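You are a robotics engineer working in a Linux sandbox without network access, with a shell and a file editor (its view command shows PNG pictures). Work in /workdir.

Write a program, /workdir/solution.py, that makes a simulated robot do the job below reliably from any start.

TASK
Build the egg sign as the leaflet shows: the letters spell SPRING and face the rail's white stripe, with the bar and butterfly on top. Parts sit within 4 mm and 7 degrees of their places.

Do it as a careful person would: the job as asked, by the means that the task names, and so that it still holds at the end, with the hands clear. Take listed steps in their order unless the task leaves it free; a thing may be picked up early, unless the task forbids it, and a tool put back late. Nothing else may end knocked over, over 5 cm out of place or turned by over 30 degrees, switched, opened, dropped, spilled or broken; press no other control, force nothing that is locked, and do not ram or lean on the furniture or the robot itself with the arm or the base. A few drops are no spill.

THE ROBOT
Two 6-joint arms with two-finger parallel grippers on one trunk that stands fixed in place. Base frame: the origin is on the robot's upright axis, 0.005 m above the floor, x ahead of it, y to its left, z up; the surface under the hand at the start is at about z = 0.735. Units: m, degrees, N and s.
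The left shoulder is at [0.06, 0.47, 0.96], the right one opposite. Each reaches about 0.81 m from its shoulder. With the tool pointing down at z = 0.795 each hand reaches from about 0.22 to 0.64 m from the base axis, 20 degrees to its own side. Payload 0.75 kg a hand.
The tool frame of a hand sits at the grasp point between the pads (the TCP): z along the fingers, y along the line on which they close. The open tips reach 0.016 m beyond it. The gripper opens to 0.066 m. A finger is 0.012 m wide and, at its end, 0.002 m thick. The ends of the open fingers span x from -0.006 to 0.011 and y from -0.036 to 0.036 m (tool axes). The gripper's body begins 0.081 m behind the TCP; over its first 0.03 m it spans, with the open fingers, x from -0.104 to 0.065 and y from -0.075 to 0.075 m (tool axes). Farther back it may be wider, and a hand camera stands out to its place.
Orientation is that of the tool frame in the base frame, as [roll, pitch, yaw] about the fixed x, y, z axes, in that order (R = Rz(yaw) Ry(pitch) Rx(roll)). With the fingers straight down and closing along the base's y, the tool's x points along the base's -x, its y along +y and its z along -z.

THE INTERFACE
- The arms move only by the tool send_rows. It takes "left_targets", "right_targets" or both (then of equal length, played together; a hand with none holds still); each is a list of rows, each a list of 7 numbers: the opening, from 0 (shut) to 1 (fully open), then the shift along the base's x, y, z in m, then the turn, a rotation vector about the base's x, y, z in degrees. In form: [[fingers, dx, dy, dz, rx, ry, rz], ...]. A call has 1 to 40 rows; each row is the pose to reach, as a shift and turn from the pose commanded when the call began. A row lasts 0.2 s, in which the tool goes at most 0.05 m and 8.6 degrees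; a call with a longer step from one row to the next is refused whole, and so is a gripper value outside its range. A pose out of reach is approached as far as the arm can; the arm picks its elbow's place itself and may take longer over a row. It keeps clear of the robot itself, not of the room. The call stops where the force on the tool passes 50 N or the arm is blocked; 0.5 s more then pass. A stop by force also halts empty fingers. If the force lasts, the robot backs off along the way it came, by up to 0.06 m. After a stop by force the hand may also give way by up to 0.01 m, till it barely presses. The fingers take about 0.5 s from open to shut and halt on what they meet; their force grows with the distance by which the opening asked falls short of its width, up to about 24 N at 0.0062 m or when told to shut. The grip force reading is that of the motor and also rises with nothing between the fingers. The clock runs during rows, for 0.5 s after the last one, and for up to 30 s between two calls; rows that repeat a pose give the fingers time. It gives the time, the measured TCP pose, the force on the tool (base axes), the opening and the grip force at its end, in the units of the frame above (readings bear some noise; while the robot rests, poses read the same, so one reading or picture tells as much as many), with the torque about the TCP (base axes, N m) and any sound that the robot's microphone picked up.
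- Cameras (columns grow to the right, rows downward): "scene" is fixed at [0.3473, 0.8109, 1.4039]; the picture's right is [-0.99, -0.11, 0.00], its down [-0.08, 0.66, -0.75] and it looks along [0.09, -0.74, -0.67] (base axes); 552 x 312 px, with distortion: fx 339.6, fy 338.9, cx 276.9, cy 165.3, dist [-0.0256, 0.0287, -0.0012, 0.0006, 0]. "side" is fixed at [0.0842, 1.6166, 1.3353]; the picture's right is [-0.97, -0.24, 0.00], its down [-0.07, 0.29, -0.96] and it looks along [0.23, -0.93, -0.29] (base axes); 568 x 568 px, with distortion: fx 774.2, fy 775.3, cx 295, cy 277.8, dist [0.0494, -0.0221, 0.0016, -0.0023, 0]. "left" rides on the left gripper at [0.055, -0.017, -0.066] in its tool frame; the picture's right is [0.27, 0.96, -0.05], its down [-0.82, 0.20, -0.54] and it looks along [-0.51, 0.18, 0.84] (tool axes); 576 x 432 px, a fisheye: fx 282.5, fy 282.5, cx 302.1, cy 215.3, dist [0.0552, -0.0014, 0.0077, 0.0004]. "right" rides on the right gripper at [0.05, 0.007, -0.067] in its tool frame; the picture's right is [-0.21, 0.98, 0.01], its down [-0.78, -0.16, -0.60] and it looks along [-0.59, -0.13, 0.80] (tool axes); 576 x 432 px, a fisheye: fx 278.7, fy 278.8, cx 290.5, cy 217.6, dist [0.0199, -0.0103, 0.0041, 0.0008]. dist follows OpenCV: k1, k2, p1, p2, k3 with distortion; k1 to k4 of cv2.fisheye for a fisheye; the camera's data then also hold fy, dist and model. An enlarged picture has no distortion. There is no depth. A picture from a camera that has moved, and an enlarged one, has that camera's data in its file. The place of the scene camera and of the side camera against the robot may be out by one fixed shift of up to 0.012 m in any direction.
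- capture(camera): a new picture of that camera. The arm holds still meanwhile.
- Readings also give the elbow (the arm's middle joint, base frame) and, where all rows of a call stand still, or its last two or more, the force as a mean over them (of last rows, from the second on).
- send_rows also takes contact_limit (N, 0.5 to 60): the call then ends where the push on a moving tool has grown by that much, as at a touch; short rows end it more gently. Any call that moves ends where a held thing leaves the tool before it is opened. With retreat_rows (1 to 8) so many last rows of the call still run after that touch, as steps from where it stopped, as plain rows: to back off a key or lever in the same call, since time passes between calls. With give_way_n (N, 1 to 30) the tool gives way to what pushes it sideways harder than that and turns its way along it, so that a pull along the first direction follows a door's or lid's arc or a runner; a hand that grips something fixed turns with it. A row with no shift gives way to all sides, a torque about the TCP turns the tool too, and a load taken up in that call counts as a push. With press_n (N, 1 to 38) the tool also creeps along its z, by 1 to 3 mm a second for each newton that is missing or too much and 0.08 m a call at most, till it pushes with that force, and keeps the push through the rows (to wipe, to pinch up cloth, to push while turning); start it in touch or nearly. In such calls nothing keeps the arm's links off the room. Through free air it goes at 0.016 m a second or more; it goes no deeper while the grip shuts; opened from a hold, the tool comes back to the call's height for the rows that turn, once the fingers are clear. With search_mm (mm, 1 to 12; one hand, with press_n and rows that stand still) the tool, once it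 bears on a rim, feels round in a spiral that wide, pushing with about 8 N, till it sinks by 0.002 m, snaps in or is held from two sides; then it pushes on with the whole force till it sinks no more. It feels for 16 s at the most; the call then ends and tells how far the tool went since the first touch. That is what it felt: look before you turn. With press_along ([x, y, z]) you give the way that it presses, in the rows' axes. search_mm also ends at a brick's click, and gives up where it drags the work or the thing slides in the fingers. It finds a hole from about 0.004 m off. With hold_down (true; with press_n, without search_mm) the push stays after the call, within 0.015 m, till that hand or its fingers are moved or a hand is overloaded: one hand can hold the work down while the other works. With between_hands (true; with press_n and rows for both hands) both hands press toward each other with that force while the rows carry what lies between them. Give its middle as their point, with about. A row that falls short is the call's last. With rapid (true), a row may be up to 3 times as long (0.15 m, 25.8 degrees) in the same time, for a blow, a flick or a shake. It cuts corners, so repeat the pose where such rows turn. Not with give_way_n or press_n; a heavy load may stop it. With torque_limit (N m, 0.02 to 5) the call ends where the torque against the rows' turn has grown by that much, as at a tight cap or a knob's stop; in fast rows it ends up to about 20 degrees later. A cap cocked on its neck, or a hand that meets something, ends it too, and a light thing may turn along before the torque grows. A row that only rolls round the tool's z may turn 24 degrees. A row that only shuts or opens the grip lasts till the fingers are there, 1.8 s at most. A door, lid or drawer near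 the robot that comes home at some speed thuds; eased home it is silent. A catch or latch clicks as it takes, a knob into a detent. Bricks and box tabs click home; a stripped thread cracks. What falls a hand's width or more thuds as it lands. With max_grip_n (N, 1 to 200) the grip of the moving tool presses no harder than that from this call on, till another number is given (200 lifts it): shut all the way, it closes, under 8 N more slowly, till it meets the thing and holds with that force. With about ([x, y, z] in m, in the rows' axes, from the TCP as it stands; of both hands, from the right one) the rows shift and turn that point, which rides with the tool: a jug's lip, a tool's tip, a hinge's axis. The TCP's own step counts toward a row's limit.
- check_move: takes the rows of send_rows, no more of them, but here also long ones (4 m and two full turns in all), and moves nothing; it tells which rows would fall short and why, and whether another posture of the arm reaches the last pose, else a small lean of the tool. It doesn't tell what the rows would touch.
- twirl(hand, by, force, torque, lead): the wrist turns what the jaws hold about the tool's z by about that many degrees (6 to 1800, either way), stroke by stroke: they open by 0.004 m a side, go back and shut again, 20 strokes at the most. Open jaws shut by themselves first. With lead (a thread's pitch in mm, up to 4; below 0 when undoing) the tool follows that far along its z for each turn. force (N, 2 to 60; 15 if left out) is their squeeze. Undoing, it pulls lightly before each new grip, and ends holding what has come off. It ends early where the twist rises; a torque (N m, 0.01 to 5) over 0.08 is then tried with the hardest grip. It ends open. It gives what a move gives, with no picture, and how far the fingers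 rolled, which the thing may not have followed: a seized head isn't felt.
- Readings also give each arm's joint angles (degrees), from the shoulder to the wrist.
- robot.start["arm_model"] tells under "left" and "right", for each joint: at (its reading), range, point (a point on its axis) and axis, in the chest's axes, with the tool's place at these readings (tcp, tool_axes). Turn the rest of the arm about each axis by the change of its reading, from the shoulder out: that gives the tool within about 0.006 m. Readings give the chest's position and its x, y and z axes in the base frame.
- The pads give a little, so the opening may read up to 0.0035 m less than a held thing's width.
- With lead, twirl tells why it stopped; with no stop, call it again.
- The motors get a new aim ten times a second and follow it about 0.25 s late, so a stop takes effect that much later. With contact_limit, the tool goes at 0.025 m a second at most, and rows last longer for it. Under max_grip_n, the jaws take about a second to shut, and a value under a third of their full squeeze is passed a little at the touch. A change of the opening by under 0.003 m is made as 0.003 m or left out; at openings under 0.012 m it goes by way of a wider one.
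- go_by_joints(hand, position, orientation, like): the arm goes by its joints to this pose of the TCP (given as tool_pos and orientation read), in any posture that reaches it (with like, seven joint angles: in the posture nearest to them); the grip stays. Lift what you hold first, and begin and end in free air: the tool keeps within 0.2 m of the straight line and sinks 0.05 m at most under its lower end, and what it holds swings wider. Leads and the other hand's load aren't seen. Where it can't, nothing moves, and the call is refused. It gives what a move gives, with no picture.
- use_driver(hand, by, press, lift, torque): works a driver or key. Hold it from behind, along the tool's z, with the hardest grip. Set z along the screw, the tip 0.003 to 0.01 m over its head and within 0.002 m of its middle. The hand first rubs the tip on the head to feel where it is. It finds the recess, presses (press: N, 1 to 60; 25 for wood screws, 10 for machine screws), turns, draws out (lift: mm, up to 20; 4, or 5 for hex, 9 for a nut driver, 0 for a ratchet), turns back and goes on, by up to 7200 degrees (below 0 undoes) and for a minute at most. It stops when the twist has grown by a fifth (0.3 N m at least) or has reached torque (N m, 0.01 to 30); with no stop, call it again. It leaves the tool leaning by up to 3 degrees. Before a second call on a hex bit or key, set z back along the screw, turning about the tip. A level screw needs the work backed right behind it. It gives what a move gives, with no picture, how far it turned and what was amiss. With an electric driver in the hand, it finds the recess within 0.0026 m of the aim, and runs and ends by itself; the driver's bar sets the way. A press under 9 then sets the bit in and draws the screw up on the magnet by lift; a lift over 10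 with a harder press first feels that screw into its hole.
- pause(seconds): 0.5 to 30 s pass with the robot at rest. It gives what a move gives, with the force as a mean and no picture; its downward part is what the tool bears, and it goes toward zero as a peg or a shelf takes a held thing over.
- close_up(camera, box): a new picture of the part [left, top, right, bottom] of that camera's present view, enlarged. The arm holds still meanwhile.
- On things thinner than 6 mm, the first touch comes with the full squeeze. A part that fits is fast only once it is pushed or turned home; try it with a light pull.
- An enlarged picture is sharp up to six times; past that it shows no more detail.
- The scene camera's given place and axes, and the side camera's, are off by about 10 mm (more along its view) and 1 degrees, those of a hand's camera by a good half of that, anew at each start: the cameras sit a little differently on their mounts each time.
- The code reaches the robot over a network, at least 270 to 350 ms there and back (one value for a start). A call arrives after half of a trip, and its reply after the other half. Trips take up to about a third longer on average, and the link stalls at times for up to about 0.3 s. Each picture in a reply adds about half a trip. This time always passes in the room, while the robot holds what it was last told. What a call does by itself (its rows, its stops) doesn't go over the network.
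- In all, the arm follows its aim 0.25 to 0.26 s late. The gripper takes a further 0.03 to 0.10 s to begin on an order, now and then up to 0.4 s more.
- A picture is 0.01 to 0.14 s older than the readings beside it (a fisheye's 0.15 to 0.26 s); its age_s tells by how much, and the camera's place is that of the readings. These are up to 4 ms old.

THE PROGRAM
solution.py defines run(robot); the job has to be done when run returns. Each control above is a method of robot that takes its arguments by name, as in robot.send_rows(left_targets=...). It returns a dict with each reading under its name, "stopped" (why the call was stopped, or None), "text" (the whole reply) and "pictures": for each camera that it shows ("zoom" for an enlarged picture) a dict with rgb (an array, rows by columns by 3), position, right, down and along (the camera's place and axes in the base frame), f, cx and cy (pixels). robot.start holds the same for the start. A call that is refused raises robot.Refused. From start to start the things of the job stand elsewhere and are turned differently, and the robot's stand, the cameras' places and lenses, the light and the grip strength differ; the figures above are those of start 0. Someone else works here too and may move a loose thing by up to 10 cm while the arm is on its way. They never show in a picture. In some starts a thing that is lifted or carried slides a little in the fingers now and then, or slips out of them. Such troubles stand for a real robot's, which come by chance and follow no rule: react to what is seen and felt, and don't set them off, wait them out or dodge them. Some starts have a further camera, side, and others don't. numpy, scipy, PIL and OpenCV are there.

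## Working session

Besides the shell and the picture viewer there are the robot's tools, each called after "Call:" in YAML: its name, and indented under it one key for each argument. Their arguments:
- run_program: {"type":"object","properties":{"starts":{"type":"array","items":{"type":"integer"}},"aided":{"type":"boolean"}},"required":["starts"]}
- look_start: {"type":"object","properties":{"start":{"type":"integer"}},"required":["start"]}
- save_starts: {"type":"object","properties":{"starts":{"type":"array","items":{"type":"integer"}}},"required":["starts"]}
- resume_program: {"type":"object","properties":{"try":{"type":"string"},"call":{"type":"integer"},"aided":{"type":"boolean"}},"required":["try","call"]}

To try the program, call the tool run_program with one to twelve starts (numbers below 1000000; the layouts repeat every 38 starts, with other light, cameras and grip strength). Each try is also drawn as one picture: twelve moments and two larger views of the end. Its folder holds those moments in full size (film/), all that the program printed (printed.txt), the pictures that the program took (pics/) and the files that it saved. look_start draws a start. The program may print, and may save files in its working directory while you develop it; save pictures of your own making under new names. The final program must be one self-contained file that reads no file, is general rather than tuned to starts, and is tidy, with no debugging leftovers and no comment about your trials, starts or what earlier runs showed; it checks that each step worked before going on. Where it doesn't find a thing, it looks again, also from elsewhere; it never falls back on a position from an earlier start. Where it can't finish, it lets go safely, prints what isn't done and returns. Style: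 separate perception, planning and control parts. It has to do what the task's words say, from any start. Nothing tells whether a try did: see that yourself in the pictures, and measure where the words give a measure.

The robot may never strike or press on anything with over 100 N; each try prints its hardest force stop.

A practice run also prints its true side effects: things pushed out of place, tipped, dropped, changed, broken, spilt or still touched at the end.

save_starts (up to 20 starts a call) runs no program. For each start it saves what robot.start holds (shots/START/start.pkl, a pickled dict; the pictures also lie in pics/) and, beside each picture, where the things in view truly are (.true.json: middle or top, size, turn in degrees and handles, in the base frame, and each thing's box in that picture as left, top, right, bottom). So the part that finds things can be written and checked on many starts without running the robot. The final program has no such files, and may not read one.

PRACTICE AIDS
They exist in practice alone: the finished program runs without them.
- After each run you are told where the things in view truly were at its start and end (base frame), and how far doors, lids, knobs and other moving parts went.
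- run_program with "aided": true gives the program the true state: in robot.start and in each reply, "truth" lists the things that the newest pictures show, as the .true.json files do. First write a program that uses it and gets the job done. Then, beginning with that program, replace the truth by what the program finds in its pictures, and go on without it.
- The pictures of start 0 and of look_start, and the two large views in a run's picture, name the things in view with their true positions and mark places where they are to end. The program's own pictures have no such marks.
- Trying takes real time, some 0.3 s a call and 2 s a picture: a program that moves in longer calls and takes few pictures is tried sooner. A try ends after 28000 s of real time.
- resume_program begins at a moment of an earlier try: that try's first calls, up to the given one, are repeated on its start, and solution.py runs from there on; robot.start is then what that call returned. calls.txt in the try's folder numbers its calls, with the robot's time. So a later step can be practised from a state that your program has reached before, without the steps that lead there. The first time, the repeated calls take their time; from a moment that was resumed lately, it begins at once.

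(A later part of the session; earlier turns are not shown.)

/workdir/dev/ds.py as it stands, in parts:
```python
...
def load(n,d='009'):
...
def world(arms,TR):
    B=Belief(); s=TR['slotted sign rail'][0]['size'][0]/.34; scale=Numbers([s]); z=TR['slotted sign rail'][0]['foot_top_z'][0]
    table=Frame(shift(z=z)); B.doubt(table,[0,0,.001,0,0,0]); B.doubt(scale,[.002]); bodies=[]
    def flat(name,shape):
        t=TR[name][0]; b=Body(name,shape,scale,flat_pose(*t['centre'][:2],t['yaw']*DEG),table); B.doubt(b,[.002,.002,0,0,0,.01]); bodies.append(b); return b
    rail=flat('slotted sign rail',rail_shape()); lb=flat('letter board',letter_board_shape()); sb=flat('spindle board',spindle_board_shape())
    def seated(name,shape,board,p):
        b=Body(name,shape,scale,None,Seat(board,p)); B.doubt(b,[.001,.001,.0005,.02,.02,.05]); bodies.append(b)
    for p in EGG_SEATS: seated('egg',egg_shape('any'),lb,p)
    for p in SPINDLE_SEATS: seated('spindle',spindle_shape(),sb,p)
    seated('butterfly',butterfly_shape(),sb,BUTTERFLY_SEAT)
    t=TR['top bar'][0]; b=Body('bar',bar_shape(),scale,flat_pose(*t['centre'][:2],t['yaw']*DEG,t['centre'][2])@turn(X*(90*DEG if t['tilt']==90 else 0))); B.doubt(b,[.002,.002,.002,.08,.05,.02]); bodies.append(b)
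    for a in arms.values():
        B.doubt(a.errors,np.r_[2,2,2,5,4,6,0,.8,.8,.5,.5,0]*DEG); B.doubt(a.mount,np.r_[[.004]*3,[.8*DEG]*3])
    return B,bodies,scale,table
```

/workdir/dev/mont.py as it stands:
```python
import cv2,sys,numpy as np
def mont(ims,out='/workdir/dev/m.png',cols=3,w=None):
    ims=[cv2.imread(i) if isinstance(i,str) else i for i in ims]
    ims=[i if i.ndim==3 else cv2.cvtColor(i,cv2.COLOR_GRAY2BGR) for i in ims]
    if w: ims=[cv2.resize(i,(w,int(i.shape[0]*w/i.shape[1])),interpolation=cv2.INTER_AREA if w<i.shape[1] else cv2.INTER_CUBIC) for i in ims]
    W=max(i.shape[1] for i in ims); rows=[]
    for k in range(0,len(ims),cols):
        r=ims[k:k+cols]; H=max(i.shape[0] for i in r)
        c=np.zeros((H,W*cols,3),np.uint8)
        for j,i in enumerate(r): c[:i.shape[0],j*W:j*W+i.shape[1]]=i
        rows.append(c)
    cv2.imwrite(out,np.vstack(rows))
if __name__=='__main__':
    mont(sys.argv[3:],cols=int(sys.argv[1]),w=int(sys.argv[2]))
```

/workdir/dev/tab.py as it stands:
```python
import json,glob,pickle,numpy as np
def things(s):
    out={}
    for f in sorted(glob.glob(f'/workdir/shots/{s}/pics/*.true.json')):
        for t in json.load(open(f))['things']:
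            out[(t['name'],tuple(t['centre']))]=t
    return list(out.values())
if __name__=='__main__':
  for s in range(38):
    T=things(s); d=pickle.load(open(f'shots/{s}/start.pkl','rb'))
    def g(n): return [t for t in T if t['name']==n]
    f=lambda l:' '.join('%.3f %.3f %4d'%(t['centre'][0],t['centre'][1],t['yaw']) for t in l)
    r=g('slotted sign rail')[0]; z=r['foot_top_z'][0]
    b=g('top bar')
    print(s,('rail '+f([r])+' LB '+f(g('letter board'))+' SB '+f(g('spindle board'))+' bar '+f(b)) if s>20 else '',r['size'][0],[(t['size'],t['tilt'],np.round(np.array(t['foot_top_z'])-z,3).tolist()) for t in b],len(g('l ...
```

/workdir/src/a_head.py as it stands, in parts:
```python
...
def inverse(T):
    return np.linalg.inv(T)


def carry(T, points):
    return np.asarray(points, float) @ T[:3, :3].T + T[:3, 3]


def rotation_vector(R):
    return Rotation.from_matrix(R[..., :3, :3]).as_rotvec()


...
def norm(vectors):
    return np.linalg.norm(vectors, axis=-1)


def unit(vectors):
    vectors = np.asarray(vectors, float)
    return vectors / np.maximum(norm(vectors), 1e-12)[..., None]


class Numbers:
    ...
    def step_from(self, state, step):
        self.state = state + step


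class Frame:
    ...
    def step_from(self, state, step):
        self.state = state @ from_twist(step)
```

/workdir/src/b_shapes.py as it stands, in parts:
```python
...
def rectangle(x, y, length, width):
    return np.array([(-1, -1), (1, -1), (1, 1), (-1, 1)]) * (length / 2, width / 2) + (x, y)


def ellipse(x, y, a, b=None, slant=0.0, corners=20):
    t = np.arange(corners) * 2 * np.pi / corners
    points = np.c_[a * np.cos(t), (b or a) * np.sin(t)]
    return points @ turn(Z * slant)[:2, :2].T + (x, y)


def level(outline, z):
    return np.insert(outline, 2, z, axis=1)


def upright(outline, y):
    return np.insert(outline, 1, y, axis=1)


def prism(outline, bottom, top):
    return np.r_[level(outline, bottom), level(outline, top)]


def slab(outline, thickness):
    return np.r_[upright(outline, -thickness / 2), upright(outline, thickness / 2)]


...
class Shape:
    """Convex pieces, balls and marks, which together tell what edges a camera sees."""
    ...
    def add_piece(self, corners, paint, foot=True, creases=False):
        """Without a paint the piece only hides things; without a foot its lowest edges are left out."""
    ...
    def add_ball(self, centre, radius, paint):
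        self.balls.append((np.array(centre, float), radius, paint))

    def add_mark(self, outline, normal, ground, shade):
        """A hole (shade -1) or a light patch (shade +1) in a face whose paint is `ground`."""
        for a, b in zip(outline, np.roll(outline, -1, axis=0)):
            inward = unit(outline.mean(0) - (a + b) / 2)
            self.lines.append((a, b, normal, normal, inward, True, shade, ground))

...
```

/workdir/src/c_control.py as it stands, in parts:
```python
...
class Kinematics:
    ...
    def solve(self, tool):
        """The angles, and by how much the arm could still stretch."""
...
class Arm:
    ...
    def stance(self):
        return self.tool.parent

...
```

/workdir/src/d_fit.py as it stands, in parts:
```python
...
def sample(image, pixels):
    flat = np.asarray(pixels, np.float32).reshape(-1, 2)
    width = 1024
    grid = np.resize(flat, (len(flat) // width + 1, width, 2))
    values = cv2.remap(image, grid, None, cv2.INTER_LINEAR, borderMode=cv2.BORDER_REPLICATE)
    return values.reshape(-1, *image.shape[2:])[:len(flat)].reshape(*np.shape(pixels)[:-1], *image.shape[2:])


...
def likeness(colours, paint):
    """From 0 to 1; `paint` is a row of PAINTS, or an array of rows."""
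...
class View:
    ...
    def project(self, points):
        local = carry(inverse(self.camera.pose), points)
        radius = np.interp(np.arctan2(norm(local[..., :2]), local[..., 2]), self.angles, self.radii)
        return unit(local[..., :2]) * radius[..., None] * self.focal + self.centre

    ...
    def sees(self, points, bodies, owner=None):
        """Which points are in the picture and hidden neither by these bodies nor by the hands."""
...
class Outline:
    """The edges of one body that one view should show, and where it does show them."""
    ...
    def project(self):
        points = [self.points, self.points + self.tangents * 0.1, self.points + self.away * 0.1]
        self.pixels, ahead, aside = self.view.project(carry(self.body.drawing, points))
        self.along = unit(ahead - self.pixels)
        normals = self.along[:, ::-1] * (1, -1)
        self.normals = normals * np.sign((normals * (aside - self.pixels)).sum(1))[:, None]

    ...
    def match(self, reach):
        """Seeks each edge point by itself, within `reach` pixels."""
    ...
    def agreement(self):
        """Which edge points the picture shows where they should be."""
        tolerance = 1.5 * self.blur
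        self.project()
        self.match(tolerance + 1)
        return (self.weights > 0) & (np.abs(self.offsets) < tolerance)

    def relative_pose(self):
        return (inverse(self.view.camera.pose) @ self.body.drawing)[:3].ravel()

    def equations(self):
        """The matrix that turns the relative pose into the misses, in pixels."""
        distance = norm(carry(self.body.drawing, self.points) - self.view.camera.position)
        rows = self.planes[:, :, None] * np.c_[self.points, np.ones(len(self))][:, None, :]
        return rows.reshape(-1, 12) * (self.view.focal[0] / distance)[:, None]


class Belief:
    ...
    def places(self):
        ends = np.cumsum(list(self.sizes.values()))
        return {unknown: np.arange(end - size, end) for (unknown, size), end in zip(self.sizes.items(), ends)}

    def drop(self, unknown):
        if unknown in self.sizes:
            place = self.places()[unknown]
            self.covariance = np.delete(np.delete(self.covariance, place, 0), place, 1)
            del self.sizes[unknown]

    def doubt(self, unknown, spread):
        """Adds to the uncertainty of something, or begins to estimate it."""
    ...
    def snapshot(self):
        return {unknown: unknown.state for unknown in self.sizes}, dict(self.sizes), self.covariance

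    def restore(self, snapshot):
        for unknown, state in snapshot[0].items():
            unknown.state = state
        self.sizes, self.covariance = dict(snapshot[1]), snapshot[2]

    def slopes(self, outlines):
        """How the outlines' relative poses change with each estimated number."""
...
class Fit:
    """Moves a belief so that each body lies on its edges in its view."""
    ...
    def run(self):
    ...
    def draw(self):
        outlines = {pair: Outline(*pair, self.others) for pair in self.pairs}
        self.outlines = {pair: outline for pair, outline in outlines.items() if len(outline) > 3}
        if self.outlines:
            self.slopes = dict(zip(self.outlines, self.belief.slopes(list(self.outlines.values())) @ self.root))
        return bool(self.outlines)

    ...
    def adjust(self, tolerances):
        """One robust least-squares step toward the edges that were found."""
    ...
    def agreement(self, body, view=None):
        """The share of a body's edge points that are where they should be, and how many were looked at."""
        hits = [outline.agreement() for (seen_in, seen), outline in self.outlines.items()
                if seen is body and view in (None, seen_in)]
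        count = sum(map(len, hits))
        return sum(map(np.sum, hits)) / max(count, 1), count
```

View /workdir/dev/m.png

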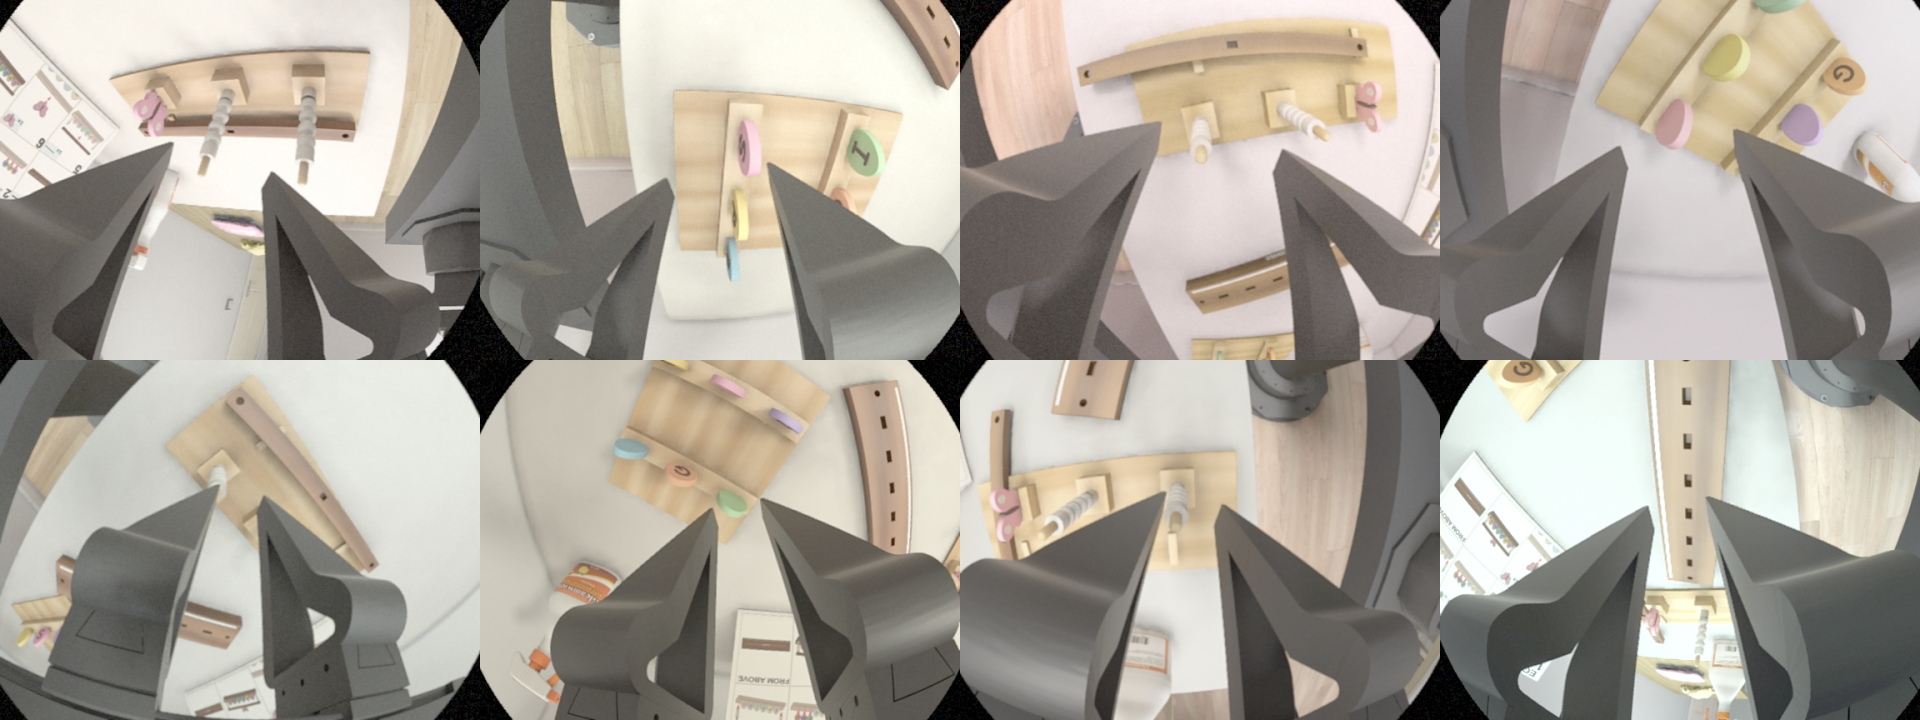

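```bash
cd /workdir/dev; cat > bundle.py <<'E'
# refine shape dimensions over all datasets
from ds import *
import dv,os
P=dict(slot_l=17.2,slot_w=8.2,hole_r=4.6,hole_x=155,pitch=47,st_y=-31,st_l=320,st_w=4,st_z=0,
 bslot_l=11.5,bslot_w=7.5,bhole_r=4.6,bhole_x=155,ridge_l=210,ridge_w=26,ridge_h=25,blk=40,blk_h=27,bb_l=36,bb_w=36,bb_h=23,
 ea=21,eb=30,ec=25,ek=.13,et=9,s_r=8,s_b=8.2,s_c0=15.3,s_c1=76.7,s_b0=23,s_bp=15.3,s_h=92,p_r=3.9,p_t=2,p_c=2,p_top=112,
 ux=15.5,uz=31,ua=12,ub=15.5,us=25,lx=12.3,lz=12.5,la=9.5,lb=9.5,bt=8,sx=17,sz=34,sa=4.5,sb=6,
 f0x0=-3.,f0x1=7.,f0y0=0.,f0y1=2.,f1x0=-14.,f1x1=13.5,f1y0=1.,f1y1=17.5,fz=16)
if os.path.exists('P.json'): P.update(json.load(open('P.json')))
def build(name,P):
    class p: pass
    p.__dict__; [setattr(p,k,v) for k,v in P.items()]
    s=Shape()
    if name=='slotted sign rail':
        s.add_piece(prism(rectangle(0,0,340,75),0,26),'brown',foot=False)
        for x in (np.arange(6)-2.5)*p.pitch: s.add_mark(level(rectangle(x,0,p.slot_l,p.slot_w),26),Z,'brown',-1)
        for x in(-p.hole_x,p.hole_x): s.add_mark(level(ellipse(x,0,p.hole_r),26),Z,'brown',-1)
        s.add_mark(level(rectangle(0,p.st_y,p.st_l,p.st_w),26+p.st_z),Z,'brown',1)
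    elif name=='bar':
        s.add_piece(prism(rectangle(0,0,336,24),-7,7),'brown')
        for side in(-1,1):
            for o in(ellipse(-p.bhole_x,0,p.bhole_r),ellipse(p.bhole_x,0,p.bhole_r),rectangle(0,0,p.bslot_l,p.bslot_w)): s.add_mark(level(o,side*7),side*Z,'brown',-1)
    elif name=='letter board':
        s.add_piece(prism(rectangle(0,0,220,270),0,8),'pine',foot=False)
        for y in RIDGE_YS: s.add_piece(prism(rectangle(0,y,p.ridge_l,p.ridge_w),8,p.ridge_h),'pine',False,True)
    elif name=='spindle board':
        s.add_piece(prism(rectangle(0,0,140,350),0,8),'pine',foot=False)
        for x,y,z in SPINDLE_SEATS: s.add_piece(prism(rectangle(x,y,p.blk,p.blk),8,p.blk_h),'pine',False,True)
        s.add_piece(prism(rectangle(35,80,p.bb_l,p.bb_w),8,p.bb_h),'pine',False,True)
    elif name=='egg':
        first=np.arcsin(-p.ec/p.eb); t=np.linspace(first,np.pi-first,33)
        s.add_piece(slab(np.c_[p.ea*np.cos(t)*(1-p.ek*np.sin(t)),p.ec+p.eb*np.sin(t)],p.et),'any')
    elif name=='spindle':
        s.add_piece(prism(ellipse(0,0,p.s_r),0,p.s_c0),'white'); s.add_piece(prism(ellipse(0,0,p.s_r),p.s_c1,p.s_h),'white')
        for k in range(4): s.add_ball((0,0,p.s_b0+k*p.s_bp),p.s_b,'white')
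        s.add_piece(np.r_[prism(ellipse(0,0,p.p_r,corners=16),p.s_h,p.p_top-p.p_c),level(ellipse(0,0,p.p_t,corners=16),p.p_top)],'pine')
    elif name=='butterfly':
        for side in(-1,1):
            s.add_piece(slab(ellipse(side*p.ux,p.uz,p.ua,p.ub,-side*p.us*DEG,28),p.bt),'pink'); s.add_piece(slab(ellipse(side*p.lx,p.lz,p.la,p.lb),p.bt),'pink')
            for face in(-1,1): s.add_mark(upright(ellipse(side*p.sx,p.sz,p.sa,p.sb),face*p.bt/2),face*Y,'pink',0)
        s.add_piece(slab(rectangle(0,17,14,34),8),None)
    elif name.startswith('finger'):
        side=1 if name[-1]=='+' else -1
        s.add_piece(np.vstack([box((p.f0x0,p.f0x1),(side*p.f0y0,side*p.f0y1),[p.fz]),box((p.f1x0,p.f1x1),(side*p.f1y0,side*p.f1y1),[-15])]),'black',foot=False)
        s.add_piece(np.vstack([box((p.f1x0,p.f1x1),(side*p.f1y0,side*p.f1y1),[-15]),box((-28,29),(side*1.5,side*27),[-42])]),None)
    return s
def table_of(s): return np.array([np.r_[l[0],l[1]] for l in s.lines])
def derivs(name):
    s0=build(name,P); t0=table_of(s0); c0=np.r_[t0[:,:3],t0[:,3:]]; D=np.zeros((len(c0),3,len(P))); Db=np.zeros((len(s0.balls),4,len(P)))
    from scipy.spatial import cKDTree
    for k,key in enumerate(P):
        s1=build(name,{**P,key:P[key]+1e-4}); t1=table_of(s1); c1=np.r_[t1[:,:3],t1[:,3:]]
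        d,i=cKDTree(c1).query(c0); D[:,:,k]=np.where(d[:,None]<.01,(c1[i]-c0)/1e-4,0)
        for j,(b0,b1) in enumerate(zip(s0.balls,s1.balls)): Db[j,:,k]=(np.r_[b1[0],b1[1]]-np.r_[b0[0],b0[1]])/1e-4
    return s0,t0,D[:len(t0)],D[len(t0):],Db
NAMES=['slotted sign rail','bar','letter board','spindle board','egg','spindle','butterfly','finger+','finger-']
def prepare(n):
    arms,TR,V=load(n); B,bodies,scale,table=world(arms,TR); V=[v for v in V if v.tag!='full']
    for v in V:
        for f,nm in zip(v.stance.fingers,('finger-','finger+')): f.name=nm
    return dict(n=n,arms=arms,V=V,B=B,bodies=bodies,prior=B.snapshot(),scale=scale,first=True)
def setshapes(d,S):
    for b in d['bodies']+[f for v in d['V'] for f in v.stance.fingers]: b.shape=S[b.name][0]
def batch(d,reach):
    B,V,bodies=d['B'],d['V'],d['bodies']
    if d['first']:
        for v in V:
            if v.stance not in B.sizes: B.doubt(v.stance,np.r_[[.0005]*3,[.12*DEG]*3])
        d['prior']=B.snapshot()
        for v in V: B.drop(v.stance)
        for v in V: Fit(B,[(v,b) for b in bodies],bodies).run()
        now={u:u.state for u in B.sizes}; B.restore(d['prior'])
        f=d['fit']=Fit(B,[(v,b) for v in V for b in bodies+v.stance.fingers],bodies); ch=np.zeros(len(f.values))
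        for u,pl in B.places().items():
            if u in now:
                if isinstance(u,Numbers): ch[pl]=now[u]-u.state
                else: T=inverse(u.state)@now[u]; ch[pl]=np.r_[T[:3,3],rotation_vector(T)]
        f.values=np.linalg.lstsq(f.root,ch,rcond=1e-5)[0]; ch=f.root@f.values
        for u,pl in B.places().items(): u.step_from(f.start[u],ch[pl])
        d['first']=False
    f=d['fit']; f.draw(); tol={}
    for it in range(2):
        for pair,o in f.outlines.items():
            o.project(); r=min(max(3,reach*o.blur*(1.5 if 'finger' in o.body.name else 1)),40); o.match(r); tol[pair]=max(.3*r,o.blur)
            if 'finger' in o.body.name: o.weights=o.weights*.3
        f.adjust(tol)
    return f,tol
def accumulate(f,tol,S):
    n=len(f.values); m=len(P); H=np.zeros((n+m,n+m)); g=np.zeros(n+m); H[:n,:n]=np.eye(n); g[:n]=f.values
    for pair,o in f.outlines.items():
        s0,t0,Da,Dbb,Db=S[o.body.name]; row=o.equations(); rp=o.relative_pose(); miss=row@rp
        dist=norm(carry(o.body.drawing,o.points)-o.view.camera.position); dirn=(o.planes@rp.reshape(3,4)[:,:3])*(o.view.focal[0]/dist)[:,None]
        a,b=t0[:,:3],t0[:,3:]; da=norm(o.points[:,None]-a); dd=da+norm(o.points[:,None]-b)-norm(a-b); i=dd.argmin(1); fr=(da[np.arange(len(i)),i]/norm(a-b)[i])[:,None,None]
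        dp=Da[i]*(1-fr)+Dbb[i]*fr
        for k in np.flatnonzero(dd.min(1)>1e-7):
            j=np.argmin([abs(norm(o.points[k]-c)-r) for c,r,_ in s0.balls]); dp[k]=Db[j,:3]+unit(o.points[k]-s0.balls[j][0])[:,None]*Db[j,3]
        J=np.c_[row@f.slopes[pair],np.einsum('ij,ijk->ik',dirn,dp)]; t=tol[pair]; w=o.weights/(1+(miss/t)**2)**2/(1.5*t)**2
        H+=J.T@(J*w[:,None]); g+=J.T@(w*miss)
    K=np.linalg.solve(H[:n,:n],H[:n,n:]).T
    return H[n:,n:]-K@H[:n,n:],g[n:]-K@g[:n]
if __name__=='__main__':
    D=[prepare(n) for n in(1,3,10,26,33)]
    for reach in eval(sys.argv[1]):
        S={nm:derivs(nm) for nm in NAMES}; H=np.diag([1/(.03 if k=='ek' else 3 if k=='us' else 1.)**2 for k in P]); g=np.zeros(len(P)); ag={}
        for d in D:
            setshapes(d,S); f,tol=batch(d,reach); h,gg=accumulate(f,tol,S); H=H+h; g+=gg
            for o in f.outlines.values(): ag.setdefault(o.body.name,[]).extend(o.agreement())
        st=-np.linalg.solve(H,g)
        for k,s in zip(list(P),st): P[k]+=float(s)*1.3
        print(reach,{k[:9]:round(float(np.mean(v)),2) for k,v in ag.items()},flush=True)
    sd=np.sqrt(np.diag(np.linalg.inv(H))); print(' '.join('%s=%.2f(%.2f)'%(k,P[k],s) for k,s in zip(P,sd))); json.dump(P,open('P.json','w'))
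    S={nm:derivs(nm) for nm in NAMES}
    for d in D:
        setshapes(d,S)
        for h,a in d['arms'].items():
            T=inverse(d['prior'][0][a.mount])@a.mount.state; E=np.array([np.r_[v.stance.state[:3,3]/MM,rotation_vector(v.stance.state)/DEG] for v in d['V'] if v.arm is a])
            print(d['n'],h,(a.errors.state/DEG).round(1),(T[:3,3]/MM).round(1),(rotation_vector(T)/DEG).round(1),E.std(0).round(2))
    pickle.dump([dict(n=d['n'],V=d['V'],bodies=d['bodies']) for d in D],open('bundle.pkl','wb'))
E
sed -i "s/'brown': (0.40, -0.42, 0.20, 0.10, 0.75)/'brown': (0.36, -0.36, 0.24, 0.05, 0.75)/" ../src/d_fit.py
time python bundle.py "[9,9,7,7,5,5,4,3]"
```

```text
9 {'slotted s': 0.93, 'letter bo': 0.49, 'egg': 0.76, 'finger-': 0.56, 'finger+': 0.61, 'spindle b': 0.5, 'spindle': 0.73, 'bar': 0.87, 'butterfly': 0.71}
9 {'slotted s': 0.94, 'letter bo': 0.57, 'egg': 0.79, 'finger-': 0.97, 'finger+': 0.99, 'spindle b': 0.53, 'spindle': 0.77, 'bar': 0.88, 'butterfly': 0.8}
7 {'slotted s': 0.94, 'letter bo': 0.61, 'egg': 0.79, 'finger-': 0.99, 'finger+': 0.99, 'spindle b': 0.55, 'spindle': 0.78, 'bar': 0.89, 'butterfly': 0.83}
7 {'slotted s': 0.94, 'letter bo': 0.64, 'egg': 0.79, 'finger-': 0.99, 'finger+': 0.99, 'spindle b': 0.57, 'spindle': 0.79, 'bar': 0.89, 'butterfly': 0.82}
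5 {'slotted s': 0.94, 'letter bo': 0.65, 'egg': 0.79, 'finger-': 0.99, 'finger+': 0.99, 'spindle b': 0.62, 'spindle': 0.79, 'bar': 0.89, 'butterfly': 0.83}
5 {'slotted s': 0.94, 'letter bo': 0.65, 'egg': 0.79, 'finger-': 0.99, 'finger+': 0.99, 'spindle b': 0.65, 'spindle': 0.78, 'bar': 0.89, 'butterfly': 0.84}
4 {'slotted s': 0.94, 'letter bo': 0.65, 'egg': 0.8, 'finger-': 0.99, 'finger+': 0.99, 'spindle b': 0.67, 'spindle': 0.79, 'bar': 0.89, 'butterfly': 0.83}
3 {'slotted s': 0.94, 'letter bo': 0.65, 'egg': 0.79, 'finger-': 0.99, 'finger+': 0.99, 'spindle b': 0.67, 'spindle': 0.79, 'bar': 0.89, 'butterfly': 0.83}
slot_l=17.23(0.04) slot_w=8.23(0.03) hole_r=4.06(0.12) hole_x=156.23(0.17) pitch=47.06(0.03) st_y=-31.04(0.02) st_l=320.85(0.52) st_w=4.26(0.03) st_z=0.80(0.05) bslot_l=10.87(0.11) bslot_w=7.84(0.11) bhole_r=4.47(0.09) bhole_x=156.25(0.14) ridge_l=209.95(0.13) ridge_w=29.87(0.06) ridge_h=25.31(0.14) blk=39.85(0.09) blk_h=31.05(0.16) bb_l=39.68(0.08) bb_w=33.65(0.10) bb_h=30.95(0.13) ea=20.95(0.02) eb=29.72(0.09) ec=25.94(0.16) ek=0.16(0.00) et=8.23(0.05) s_r=8.03(0.02) s_b=8.43(0.02) s_c0=18.06(0.62) s_c1=78.59(0.21) s_b0=26.36(0.21) s_bp=14.84(0.05) s_h=92.75(0.21) p_r=4.04(0.03) p_t=2.52(0.55) p_c=2.20(0.55) p_top=112.58(0.53) ux=14.95(0.09) uz=31.57(0.27) ua=11.92(0.04) ub=17.03(0.18) us=33.04(0.53) lx=13.02(0.12) lz=12.75(0.29) la=8.88(0.13) lb=9.22(0.23) bt=7.71(0.05) sx=17.06(0.04) sz=34.17(0.24) sa=4.63(0.04) sb=6.54(0.06) f0x0=-1.28(0.14) f0x1=8.69(0.11) f0y0=-0.09(0.04) f0y1=1.55(0.11) f1x0=-12.29(0.25) f1x1=14.81(0.13) f1y0=3.02(0.09) f1y1=15.50(0.23) fz=15.97(0.32)
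1 left [-0.7  0.5 -0.1  2.6  0.9  1.8  0.  -0.  -0.5 -0.1 -0.1  0. ] [-1.2 -6.1  3.4] [ 0.2 -0.3 -0.2] [0.14 0.15 0.14 0.02 0.03 0.03]
1 right [ 0.2  0.9 -1.  -1.   0.7  3.5  0.  -0.4  0.2  0.2 -0.6  0. ] [ 4.5 -4.8  1.6] [-0.1 -0.1  0. ] [0.62 0.49 0.24 0.1  0.1  0.06]
3 left [ 0.3 -0.1 -0.1  0.4  1.   1.6  0.   0.2 -0.2 -0.  -0.1  0. ] [-4.4 -1.5 10.7] [ 0.2 -0.6  0.1] [0.2  0.22 0.16 0.04 0.05 0.04]
3 right [-0.6 -0.5  0.1  3.3 -0.8  5.5  0.  -0.   0.3 -0.  -0.   0. ] [1.7 4.8 6.3] [-0.2  0.6  0.7] [0.27 0.31 0.3  0.02 0.05 0.06]
10 left [ 0.2 -0.2  0.2 -0.9 -0.7  0.6  0.   0.2 -0.4 -0.1 -0.3  0. ] [0.3 3.6 6.1] [-0.5  0.2  0.3] [0.16 0.21 0.15 0.04 0.05 0.03]
10 right [ 1.4 -0.6  0.5 -3.5 -2.  -4.9  0.   0.5 -0.1 -0.  -0.2  0. ] [1.1 1.  0. ] [-0.5 -0.1 -0. ] [0.13 0.17 0.18 0.03 0.04 0.05]
26 left [-1.5 -0.4  0.2  3.7 -1.  -1.1  0.   0.5  0.1 -0.   0.1  0. ] [  3.7   2.5 -15.7] [-0.2 -0.  -0.3] [0.19 0.17 0.26 0.05 0.05 0.05]
26 right [-2.1 -0.3  0.1  5.1  1.  -1.6  0.  -0.1  0.1 -0.  -0.3  0. ] [-5.9 -0.8 -4.1] [-0.2  0.   0.6] [0.12 0.16 0.17 0.04 0.03 0.03]
33 left [ 1.2 -0.9  0.2 -3.8 -1.9  0.3  0.   0.6  0.4  0.1 -0.1  0. ] [-3.2 -2.2  4.4] [-0.6 -0.5 -0.7] [0.33 0.27 0.25 0.05 0.06 0.05]
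33 right [-0.5 -0.2 -0.4  1.  -0.7  0.3  0.   0.2  0.5  0.1 -0.1  0. ] [-0.2  4.9  3.1] [-0.2 -0.1  1. ] [0.22 0.25 0.17 0.06 0.05 0.06]
real	2m47.860s
user	3m50.625s
sys	0m3.309s
```

```bash
cd /workdir/dev; cat > v3.py <<'E'
from ds import *
D=pickle.load(open('bundle.pkl','rb'))
for d in D:
    out=[]
    for b in d['bodies']:
        a=np.concatenate([Outline(v,b,d['bodies']).agreement() for v in d['V'] if len(Outline(v,b,d['bodies']))>3] or [[0]])
        out.append('%s %.2f %s %s'%(b.name[:9],a.mean(),(b.state[:3,3]/MM).round(1) if isinstance(b.parent,Seat) else '',(rotation_vector(b.state)/DEG).round(1) if isinstance(b.parent,Seat) else ''))
    print(d['n'],d['bodies'][0].scale.state); print('   '+'\n   '.join(out))
E
python v3.py
```

```text
1 [1.031]
   slotted s 0.95  
   letter bo 0.39  
   spindle b 0.56  
   egg 0.48 [-0.2 -1.8 -0. ] [-0.2 -0.4 -1. ]
   egg 0.58 [ 0.3 -1.9  0.1] [ 0.6 -0.3 -1.6]
   egg 0.53 [ 0.4 -2.  -0.2] [ 1.1  0.4 -4.7]
   egg 0.61 [ 0.4  0.3 -0.4] [-0.  -0.5 -1.5]
   egg 0.73 [ 0.6  0.1 -0.5] [-0.1  0.9 -0.2]
   egg 0.53 [ 0.9 -1.  -0.3] [ 1.4 -0.2  1.5]
   spindle 0.72 [ 0.   0.2 -0. ] [ 0.1 -0.1 -0.3]
   spindle 0.81 [-0.1  0.1 -0.2] [-0.  -0.1 -0.2]
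   butterfly 0.83 [-0.   0.1 -0.1] [ 0.2 -0.  -0.1]
   bar 0.90  
3 [1.02]
   slotted s 0.95  
   letter bo 0.88  
   spindle b 0.71  
   egg 0.99 [-0.1 -0.1  0. ] [-0.1 -0.1  0.1]
   egg 0.98 [ 0.  -0.1  0.1] [-0.1 -0.2  0.6]
   egg 0.94 [ 0.1 -0.2  0.2] [-0.3 -0.5  0.6]
   egg 0.95 [-0.1  0.1  0.3] [0.3 0.2 0. ]
   egg 0.96 [-0.2 -0.1  0.2] [-0.   0.5 -0.5]
   egg 0.96 [0.1 0.3 0.2] [ 0.5 -0.2 -0. ]
   spindle 0.76 [ 0.1  0.  -0.1] [ 0.1 -0.  -0.1]
   spindle 0.75 [ 0.1  0.2 -0.2] [ 0.1 -0.1  0.2]
   butterfly 0.82 [-0.   0.   0.1] [-0.1  0.1  0. ]
   bar 0.95  
10 [0.925]
   slotted s 0.95  
   letter bo 0.90  
   spindle b 0.72  
   egg 0.94 [-0.  -0.   0.2] [-0.2  0.7 -0.6]
   egg 0.97 [0.2 0.1 0.3] [ 0.2  0.1 -0.1]
   egg 0.96 [0.2 0.1 0. ] [ 0.1  0.3 -1.8]
   egg 0.93 [-0.   0.2  0.1] [ 0.2  0.3 -2.7]
   egg 0.97 [ 0.2  0.  -0. ] [-0.3  0.   0.1]
   egg 0.98 [ 0.2 -0.1 -0. ] [-0.3  0.3 -0.1]
   spindle 0.80 [ 0.2 -0.1  0.1] [-0.  -0.1 -0.4]
   spindle 0.77 [0.1 0.  0.1] [0.1 0.  0.5]
   butterfly 0.83 [-0.   0.1  0. ] [ 0.2  0.1 -0. ]
   bar 0.89  
26 [0.942]
   slotted s 0.93  
   letter bo 0.77  
   spindle b 0.66  
   egg 0.93 [ 0.1 -0.2  0.1] [-0.2 -0.4  0.3]
   egg 0.89 [0.1 0.  0.3] [0.2 0.1 0.2]
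   egg 0.93 [ 0.2 -0.   0.1] [ 0.   0.3 -0. ]
   egg 0.88 [-0.2  0.   0.2] [-0.   0.5 -0.1]
   egg 0.91 [0.1 0.2 0.1] [0.4 0.  0.1]
   egg 0.96 [ 0.3  0.3 -0. ] [0.1 0.1 0.1]
   spindle 0.74 [ 0.1 -0.2  0.2] [-0.1 -0.3  0.4]
   spindle 0.79 [ 0.2 -0.2  0.1] [-0.2 -0.3 -0.3]
   butterfly 0.82 [ 0.1  0.1 -0.2] [ 0.1 -0.1 -4.5]
   bar 0.85  
33 [1.072]
   slotted s 0.94  
   letter bo 0.34  
   spindle b 0.69  
   egg 0.49 [ 0.4 -1.9  0.1] [-0.2  0.4 -1. ]
   egg 0.62 [-0.9 -2.5 -0.2] [-1.  -0.   2.3]
   egg 0.61 [ 0.4 -1.  -0.2] [ 0.4 -0.4  0.8]
   egg 0.64 [ 0.4 -0.4 -0.2] [ 0.9 -0.7  2.5]
   egg 0.67 [0.2 0.3 0. ] [ 1.  -0.3  3.7]
   egg 0.67 [ 0.2  0.1 -0.1] [ 0.6 -0.2  3.5]
   spindle 0.82 [ 0.2 -0.1  0.1] [ 0.1 -0.  -0.3]
   spindle 0.86 [ 0.2 -0.2  0. ] [-0.1 -0.1 -0.3]
   butterfly 0.85 [ 0.1 -0.1  0.2] [-0.   0.  -2.6]
   bar 0.90  
```

```bash
cd /workdir/dev; cat > v3.py <<'E'
from ds import *
D=pickle.load(open('bundle.pkl','rb'))
ims=[]
for d in (D[0],D[4]):
    for i in (1,4,7,12): v=d['V'][i]; ims.append(draw(v,d['bodies']+v.stance.fingers))
mont(ims,cols=4,w=480)
E
python v3.py; grep -i "board" ../runs/009_start1/printed.txt | head -3
```

```text
(no output)
```

View /workdir/dev/m.png

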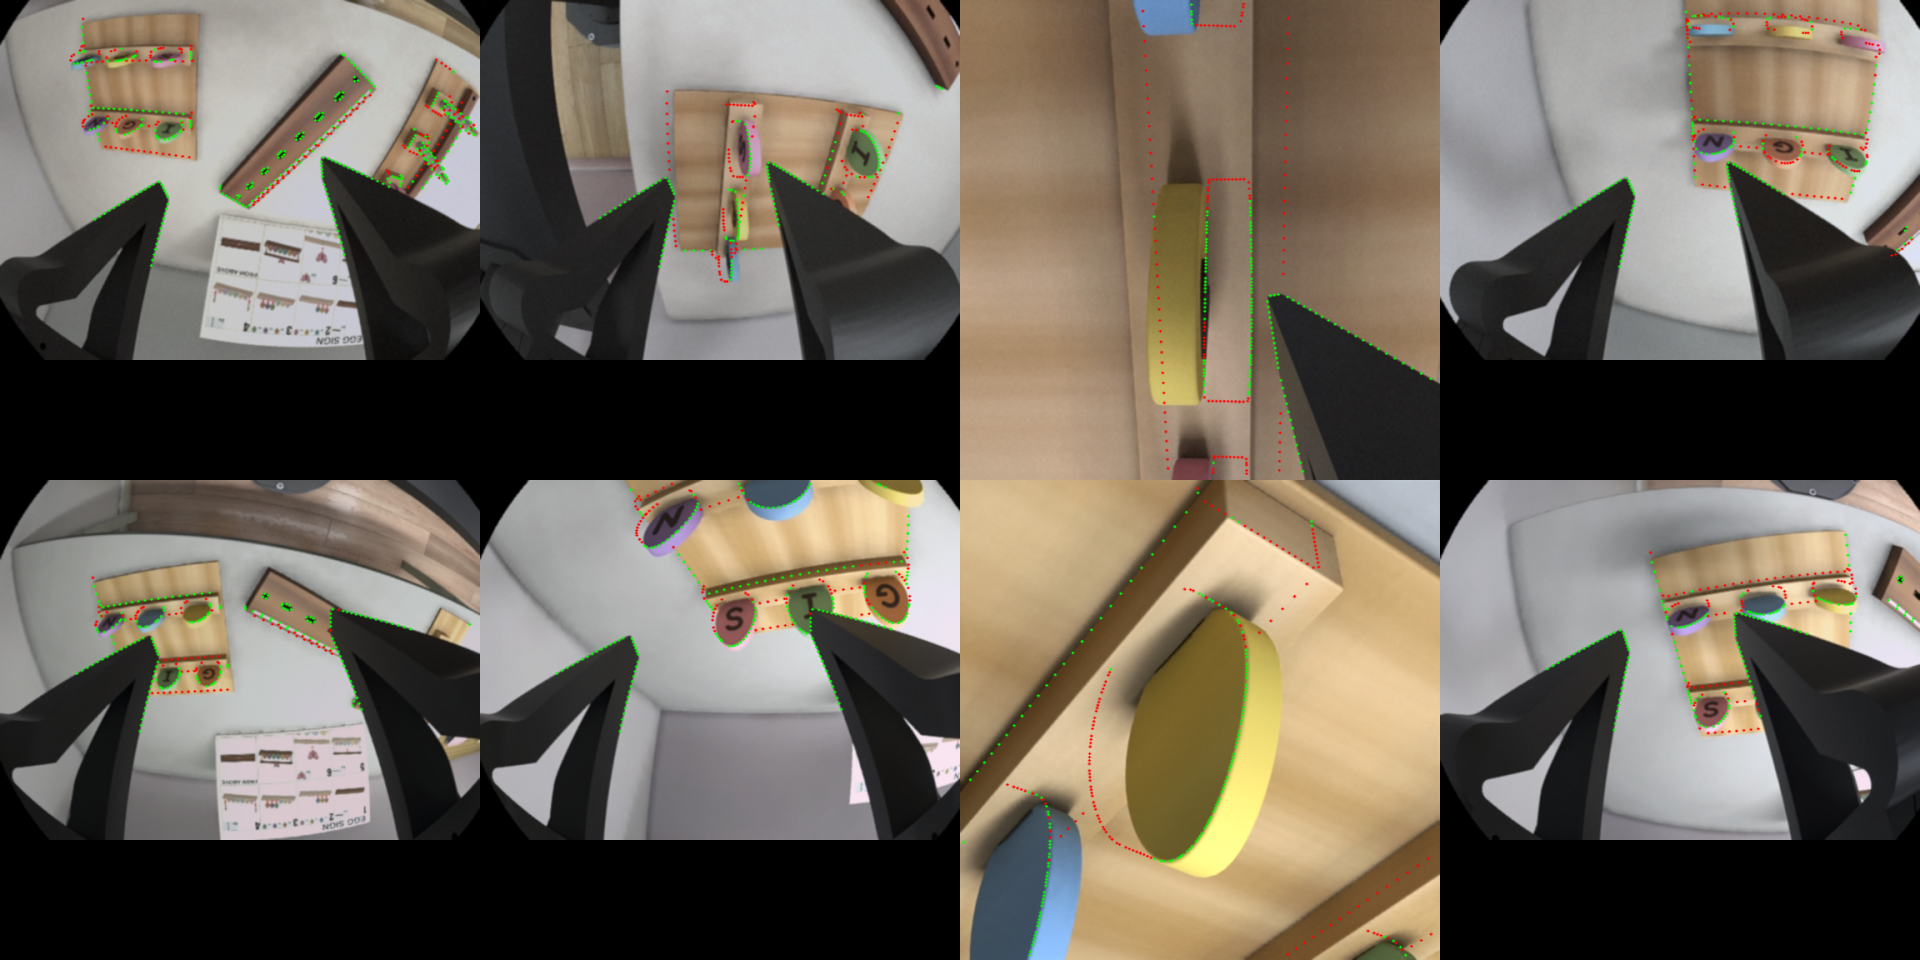

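```bash
cd /workdir/dev; python - <<'E'
import re
s=open('bundle.py').read()
s=s.replace("""    elif name=='egg':""","""    elif name.startswith('egg'):""").replace("p.et),'any')","p.et),name[4:] or 'any')")
s=s.replace("'finger+','finger-']\n","'finger+','finger-']; COL=['pink','yellow','blue','green','purple','orange']; NAMES+=['egg '+c for c in COL]\n",1)
s=s.replace("""        for v in V: Fit(B,[(v,b) for b in bodies],bodies).run()
""","""        eggs=[b for b in bodies if b.name=='egg']
        for v in V:
            if v.tag=='survey': Fit(B,[(v,b) for b in v.stance.fingers+bodies[:3]],bodies).run()
        sc=np.zeros((6,6))
        for v in V:
            if v.tag=='survey':
                for i,e in enumerate(eggs):
                    pts=carry(e.drawing,[(x,0,z) for x in(-6,0,6) for z in(42,46,50)]); ok=v.sees(pts,[b for b in bodies if b is not e])
                    if ok.any(): sc[i]+=[likeness(sample(v.image,v.project(pts[ok])),PAINTS[c]).sum() for c in COL]
        for e,k in zip(eggs,linear_sum_assignment(-sc)[1]): e.name='egg '+COL[k]; e.shape=build(e.name,P)
        for v in V:
            if v.tag!='survey': Fit(B,[(v,b) for b in bodies],bodies).run()
""")
s=s.replace("ag.setdefault(o.body.name,","ag.setdefault(o.body.name if o.body.name[0]!='e' else 'egg',")
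open('bundle.py','w').write(s)
s=open('ds.py').read()
s=s.replace("np.r_[2,2,2,5,4,6,0,.8,.8,.5,.5,0]*DEG); B.doubt(a.mount,np.r_[[.004]*3,[.8*DEG]*3])","np.r_[1.5,1,1,4,2,4,0,.5,.5,.3,.3,0]*DEG); B.doubt(a.mount,np.r_[.004,.004,.008,[.6*DEG]*3])")
open('ds.py','w').write(s)
E
export OMP_NUM_THREADS=1; time python bundle.py "[7,5,5,4,4,3,3]"
```

```text
7 {'slotted s': 0.94, 'letter bo': 0.65, 'egg': 0.74, 'finger-': 0.99, 'finger+': 0.99, 'spindle b': 0.67, 'spindle': 0.78, 'bar': 0.89, 'butterfly': 0.83}
5 {'slotted s': 0.94, 'letter bo': 0.66, 'egg': 0.75, 'finger-': 0.99, 'finger+': 0.99, 'spindle b': 0.68, 'spindle': 0.79, 'bar': 0.89, 'butterfly': 0.83}
5 {'slotted s': 0.94, 'letter bo': 0.66, 'egg': 0.75, 'finger-': 0.99, 'finger+': 0.99, 'spindle b': 0.67, 'spindle': 0.78, 'bar': 0.89, 'butterfly': 0.84}
4 {'slotted s': 0.94, 'letter bo': 0.66, 'egg': 0.76, 'finger-': 0.99, 'finger+': 0.99, 'spindle b': 0.67, 'spindle': 0.79, 'bar': 0.89, 'butterfly': 0.83}
4 {'slotted s': 0.94, 'letter bo': 0.66, 'egg': 0.76, 'finger-': 0.99, 'finger+': 0.99, 'spindle b': 0.67, 'spindle': 0.79, 'bar': 0.89, 'butterfly': 0.83}
3 {'slotted s': 0.94, 'letter bo': 0.66, 'egg': 0.76, 'finger-': 0.99, 'finger+': 0.99, 'spindle b': 0.67, 'spindle': 0.79, 'bar': 0.89, 'butterfly': 0.83}
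3 {'slotted s': 0.94, 'letter bo': 0.67, 'egg': 0.76, 'finger-': 0.99, 'finger+': 0.99, 'spindle b': 0.67, 'spindle': 0.79, 'bar': 0.89, 'butterfly': 0.83}
slot_l=17.23(0.04) slot_w=8.23(0.03) hole_r=4.06(0.12) hole_x=156.23(0.17) pitch=47.06(0.03) st_y=-31.03(0.02) st_l=320.86(0.53) st_w=4.26(0.03) st_z=0.80(0.05) bslot_l=10.87(0.11) bslot_w=7.83(0.11) bhole_r=4.49(0.09) bhole_x=156.25(0.14) ridge_l=209.94(0.14) ridge_w=29.87(0.06) ridge_h=25.33(0.14) blk=39.89(0.09) blk_h=30.96(0.16) bb_l=39.72(0.08) bb_w=33.59(0.10) bb_h=30.93(0.13) ea=20.94(0.03) eb=29.74(0.11) ec=26.01(0.17) ek=0.17(0.00) et=8.15(0.07) s_r=8.03(0.02) s_b=8.43(0.02) s_c0=18.41(0.76) s_c1=78.54(0.21) s_b0=26.30(0.21) s_bp=14.85(0.05) s_h=92.71(0.21) p_r=4.04(0.03) p_t=2.36(0.54) p_c=2.32(0.53) p_top=112.68(0.52) ux=14.95(0.09) uz=31.55(0.27) ua=11.92(0.04) ub=17.03(0.18) us=33.00(0.53) lx=13.03(0.12) lz=12.70(0.29) la=8.87(0.14) lb=9.19(0.23) bt=7.70(0.05) sx=17.06(0.04) sz=34.15(0.24) sa=4.63(0.04) sb=6.55(0.06) f0x0=-1.32(0.14) f0x1=8.66(0.11) f0y0=-0.07(0.04) f0y1=1.57(0.11) f1x0=-12.39(0.24) f1x1=14.87(0.13) f1y0=3.05(0.09) f1y1=15.56(0.22) fz=16.27(0.31)
1 left [-0.8  0.2 -0.2  2.6  0.9  1.9  0.   0.1 -0.2 -0.  -0.   0. ] [-1.2 -6.2  3.7] [ 0.2 -0.3 -0.2] [0.17 0.12 0.12 0.02 0.04 0.03]
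1 right [ 0.4  1.1 -1.7 -1.1  1.3  4.   0.  -0.4  0.3  0.1  0.1  0. ] [ 4.  -4.7  1.7] [0.1 0.2 0. ] [0.53 0.57 0.26 0.1  0.07 0.06]
3 left [ 0.3 -0.1 -0.1  0.4  1.   1.6  0.   0.2 -0.1  0.  -0.   0. ] [-4.4 -1.6 11. ] [ 0.2 -0.6  0.1] [0.19 0.21 0.16 0.04 0.05 0.04]
3 right [-0.6 -0.6  0.2  3.3 -0.8  5.5  0.   0.   0.2 -0.   0.1  0. ] [1.8 4.7 6.5] [-0.2  0.6  0.7] [0.24 0.31 0.28 0.03 0.05 0.05]
10 left [ 0.2 -0.2  0.1 -0.9 -0.7  0.6  0.   0.1 -0.2 -0.  -0.2  0. ] [0.3 3.4 6.3] [-0.5  0.2  0.3] [0.16 0.22 0.16 0.04 0.05 0.03]
10 right [ 1.4 -0.5  0.4 -3.5 -1.9 -4.9  0.   0.4  0.  -0.  -0.1  0. ] [1.1 0.8 0.3] [-0.5 -0.1 -0. ] [0.15 0.16 0.16 0.03 0.04 0.05]
26 left [-1.5 -0.3  0.2  3.7 -1.  -1.1  0.   0.4  0.1  0.   0.1  0. ] [  3.7   2.3 -15.5] [-0.2 -0.  -0.3] [0.19 0.17 0.24 0.05 0.06 0.05]
26 right [-2.1 -0.3  0.2  5.   1.  -1.6  0.  -0.1  0.1 -0.  -0.2  0. ] [-5.9 -1.  -3.9] [-0.2  0.1  0.6] [0.12 0.16 0.16 0.04 0.03 0.03]
33 left [ 1.2 -0.7  0.2 -3.8 -1.9  0.3  0.   0.5  0.2  0.1 -0.   0. ] [-3.2 -2.4  4.7] [-0.6 -0.5 -0.7] [0.32 0.27 0.25 0.05 0.06 0.05]
33 right [-0.6 -0.2 -0.2  1.  -0.7  0.3  0.   0.1  0.2  0.1  0.   0. ] [-0.3  4.8  3.4] [-0.2 -0.   0.9] [0.2  0.15 0.18 0.04 0.04 0.05]
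real	2m33.193s
user	2m30.828s
sys	0m2.177s
```

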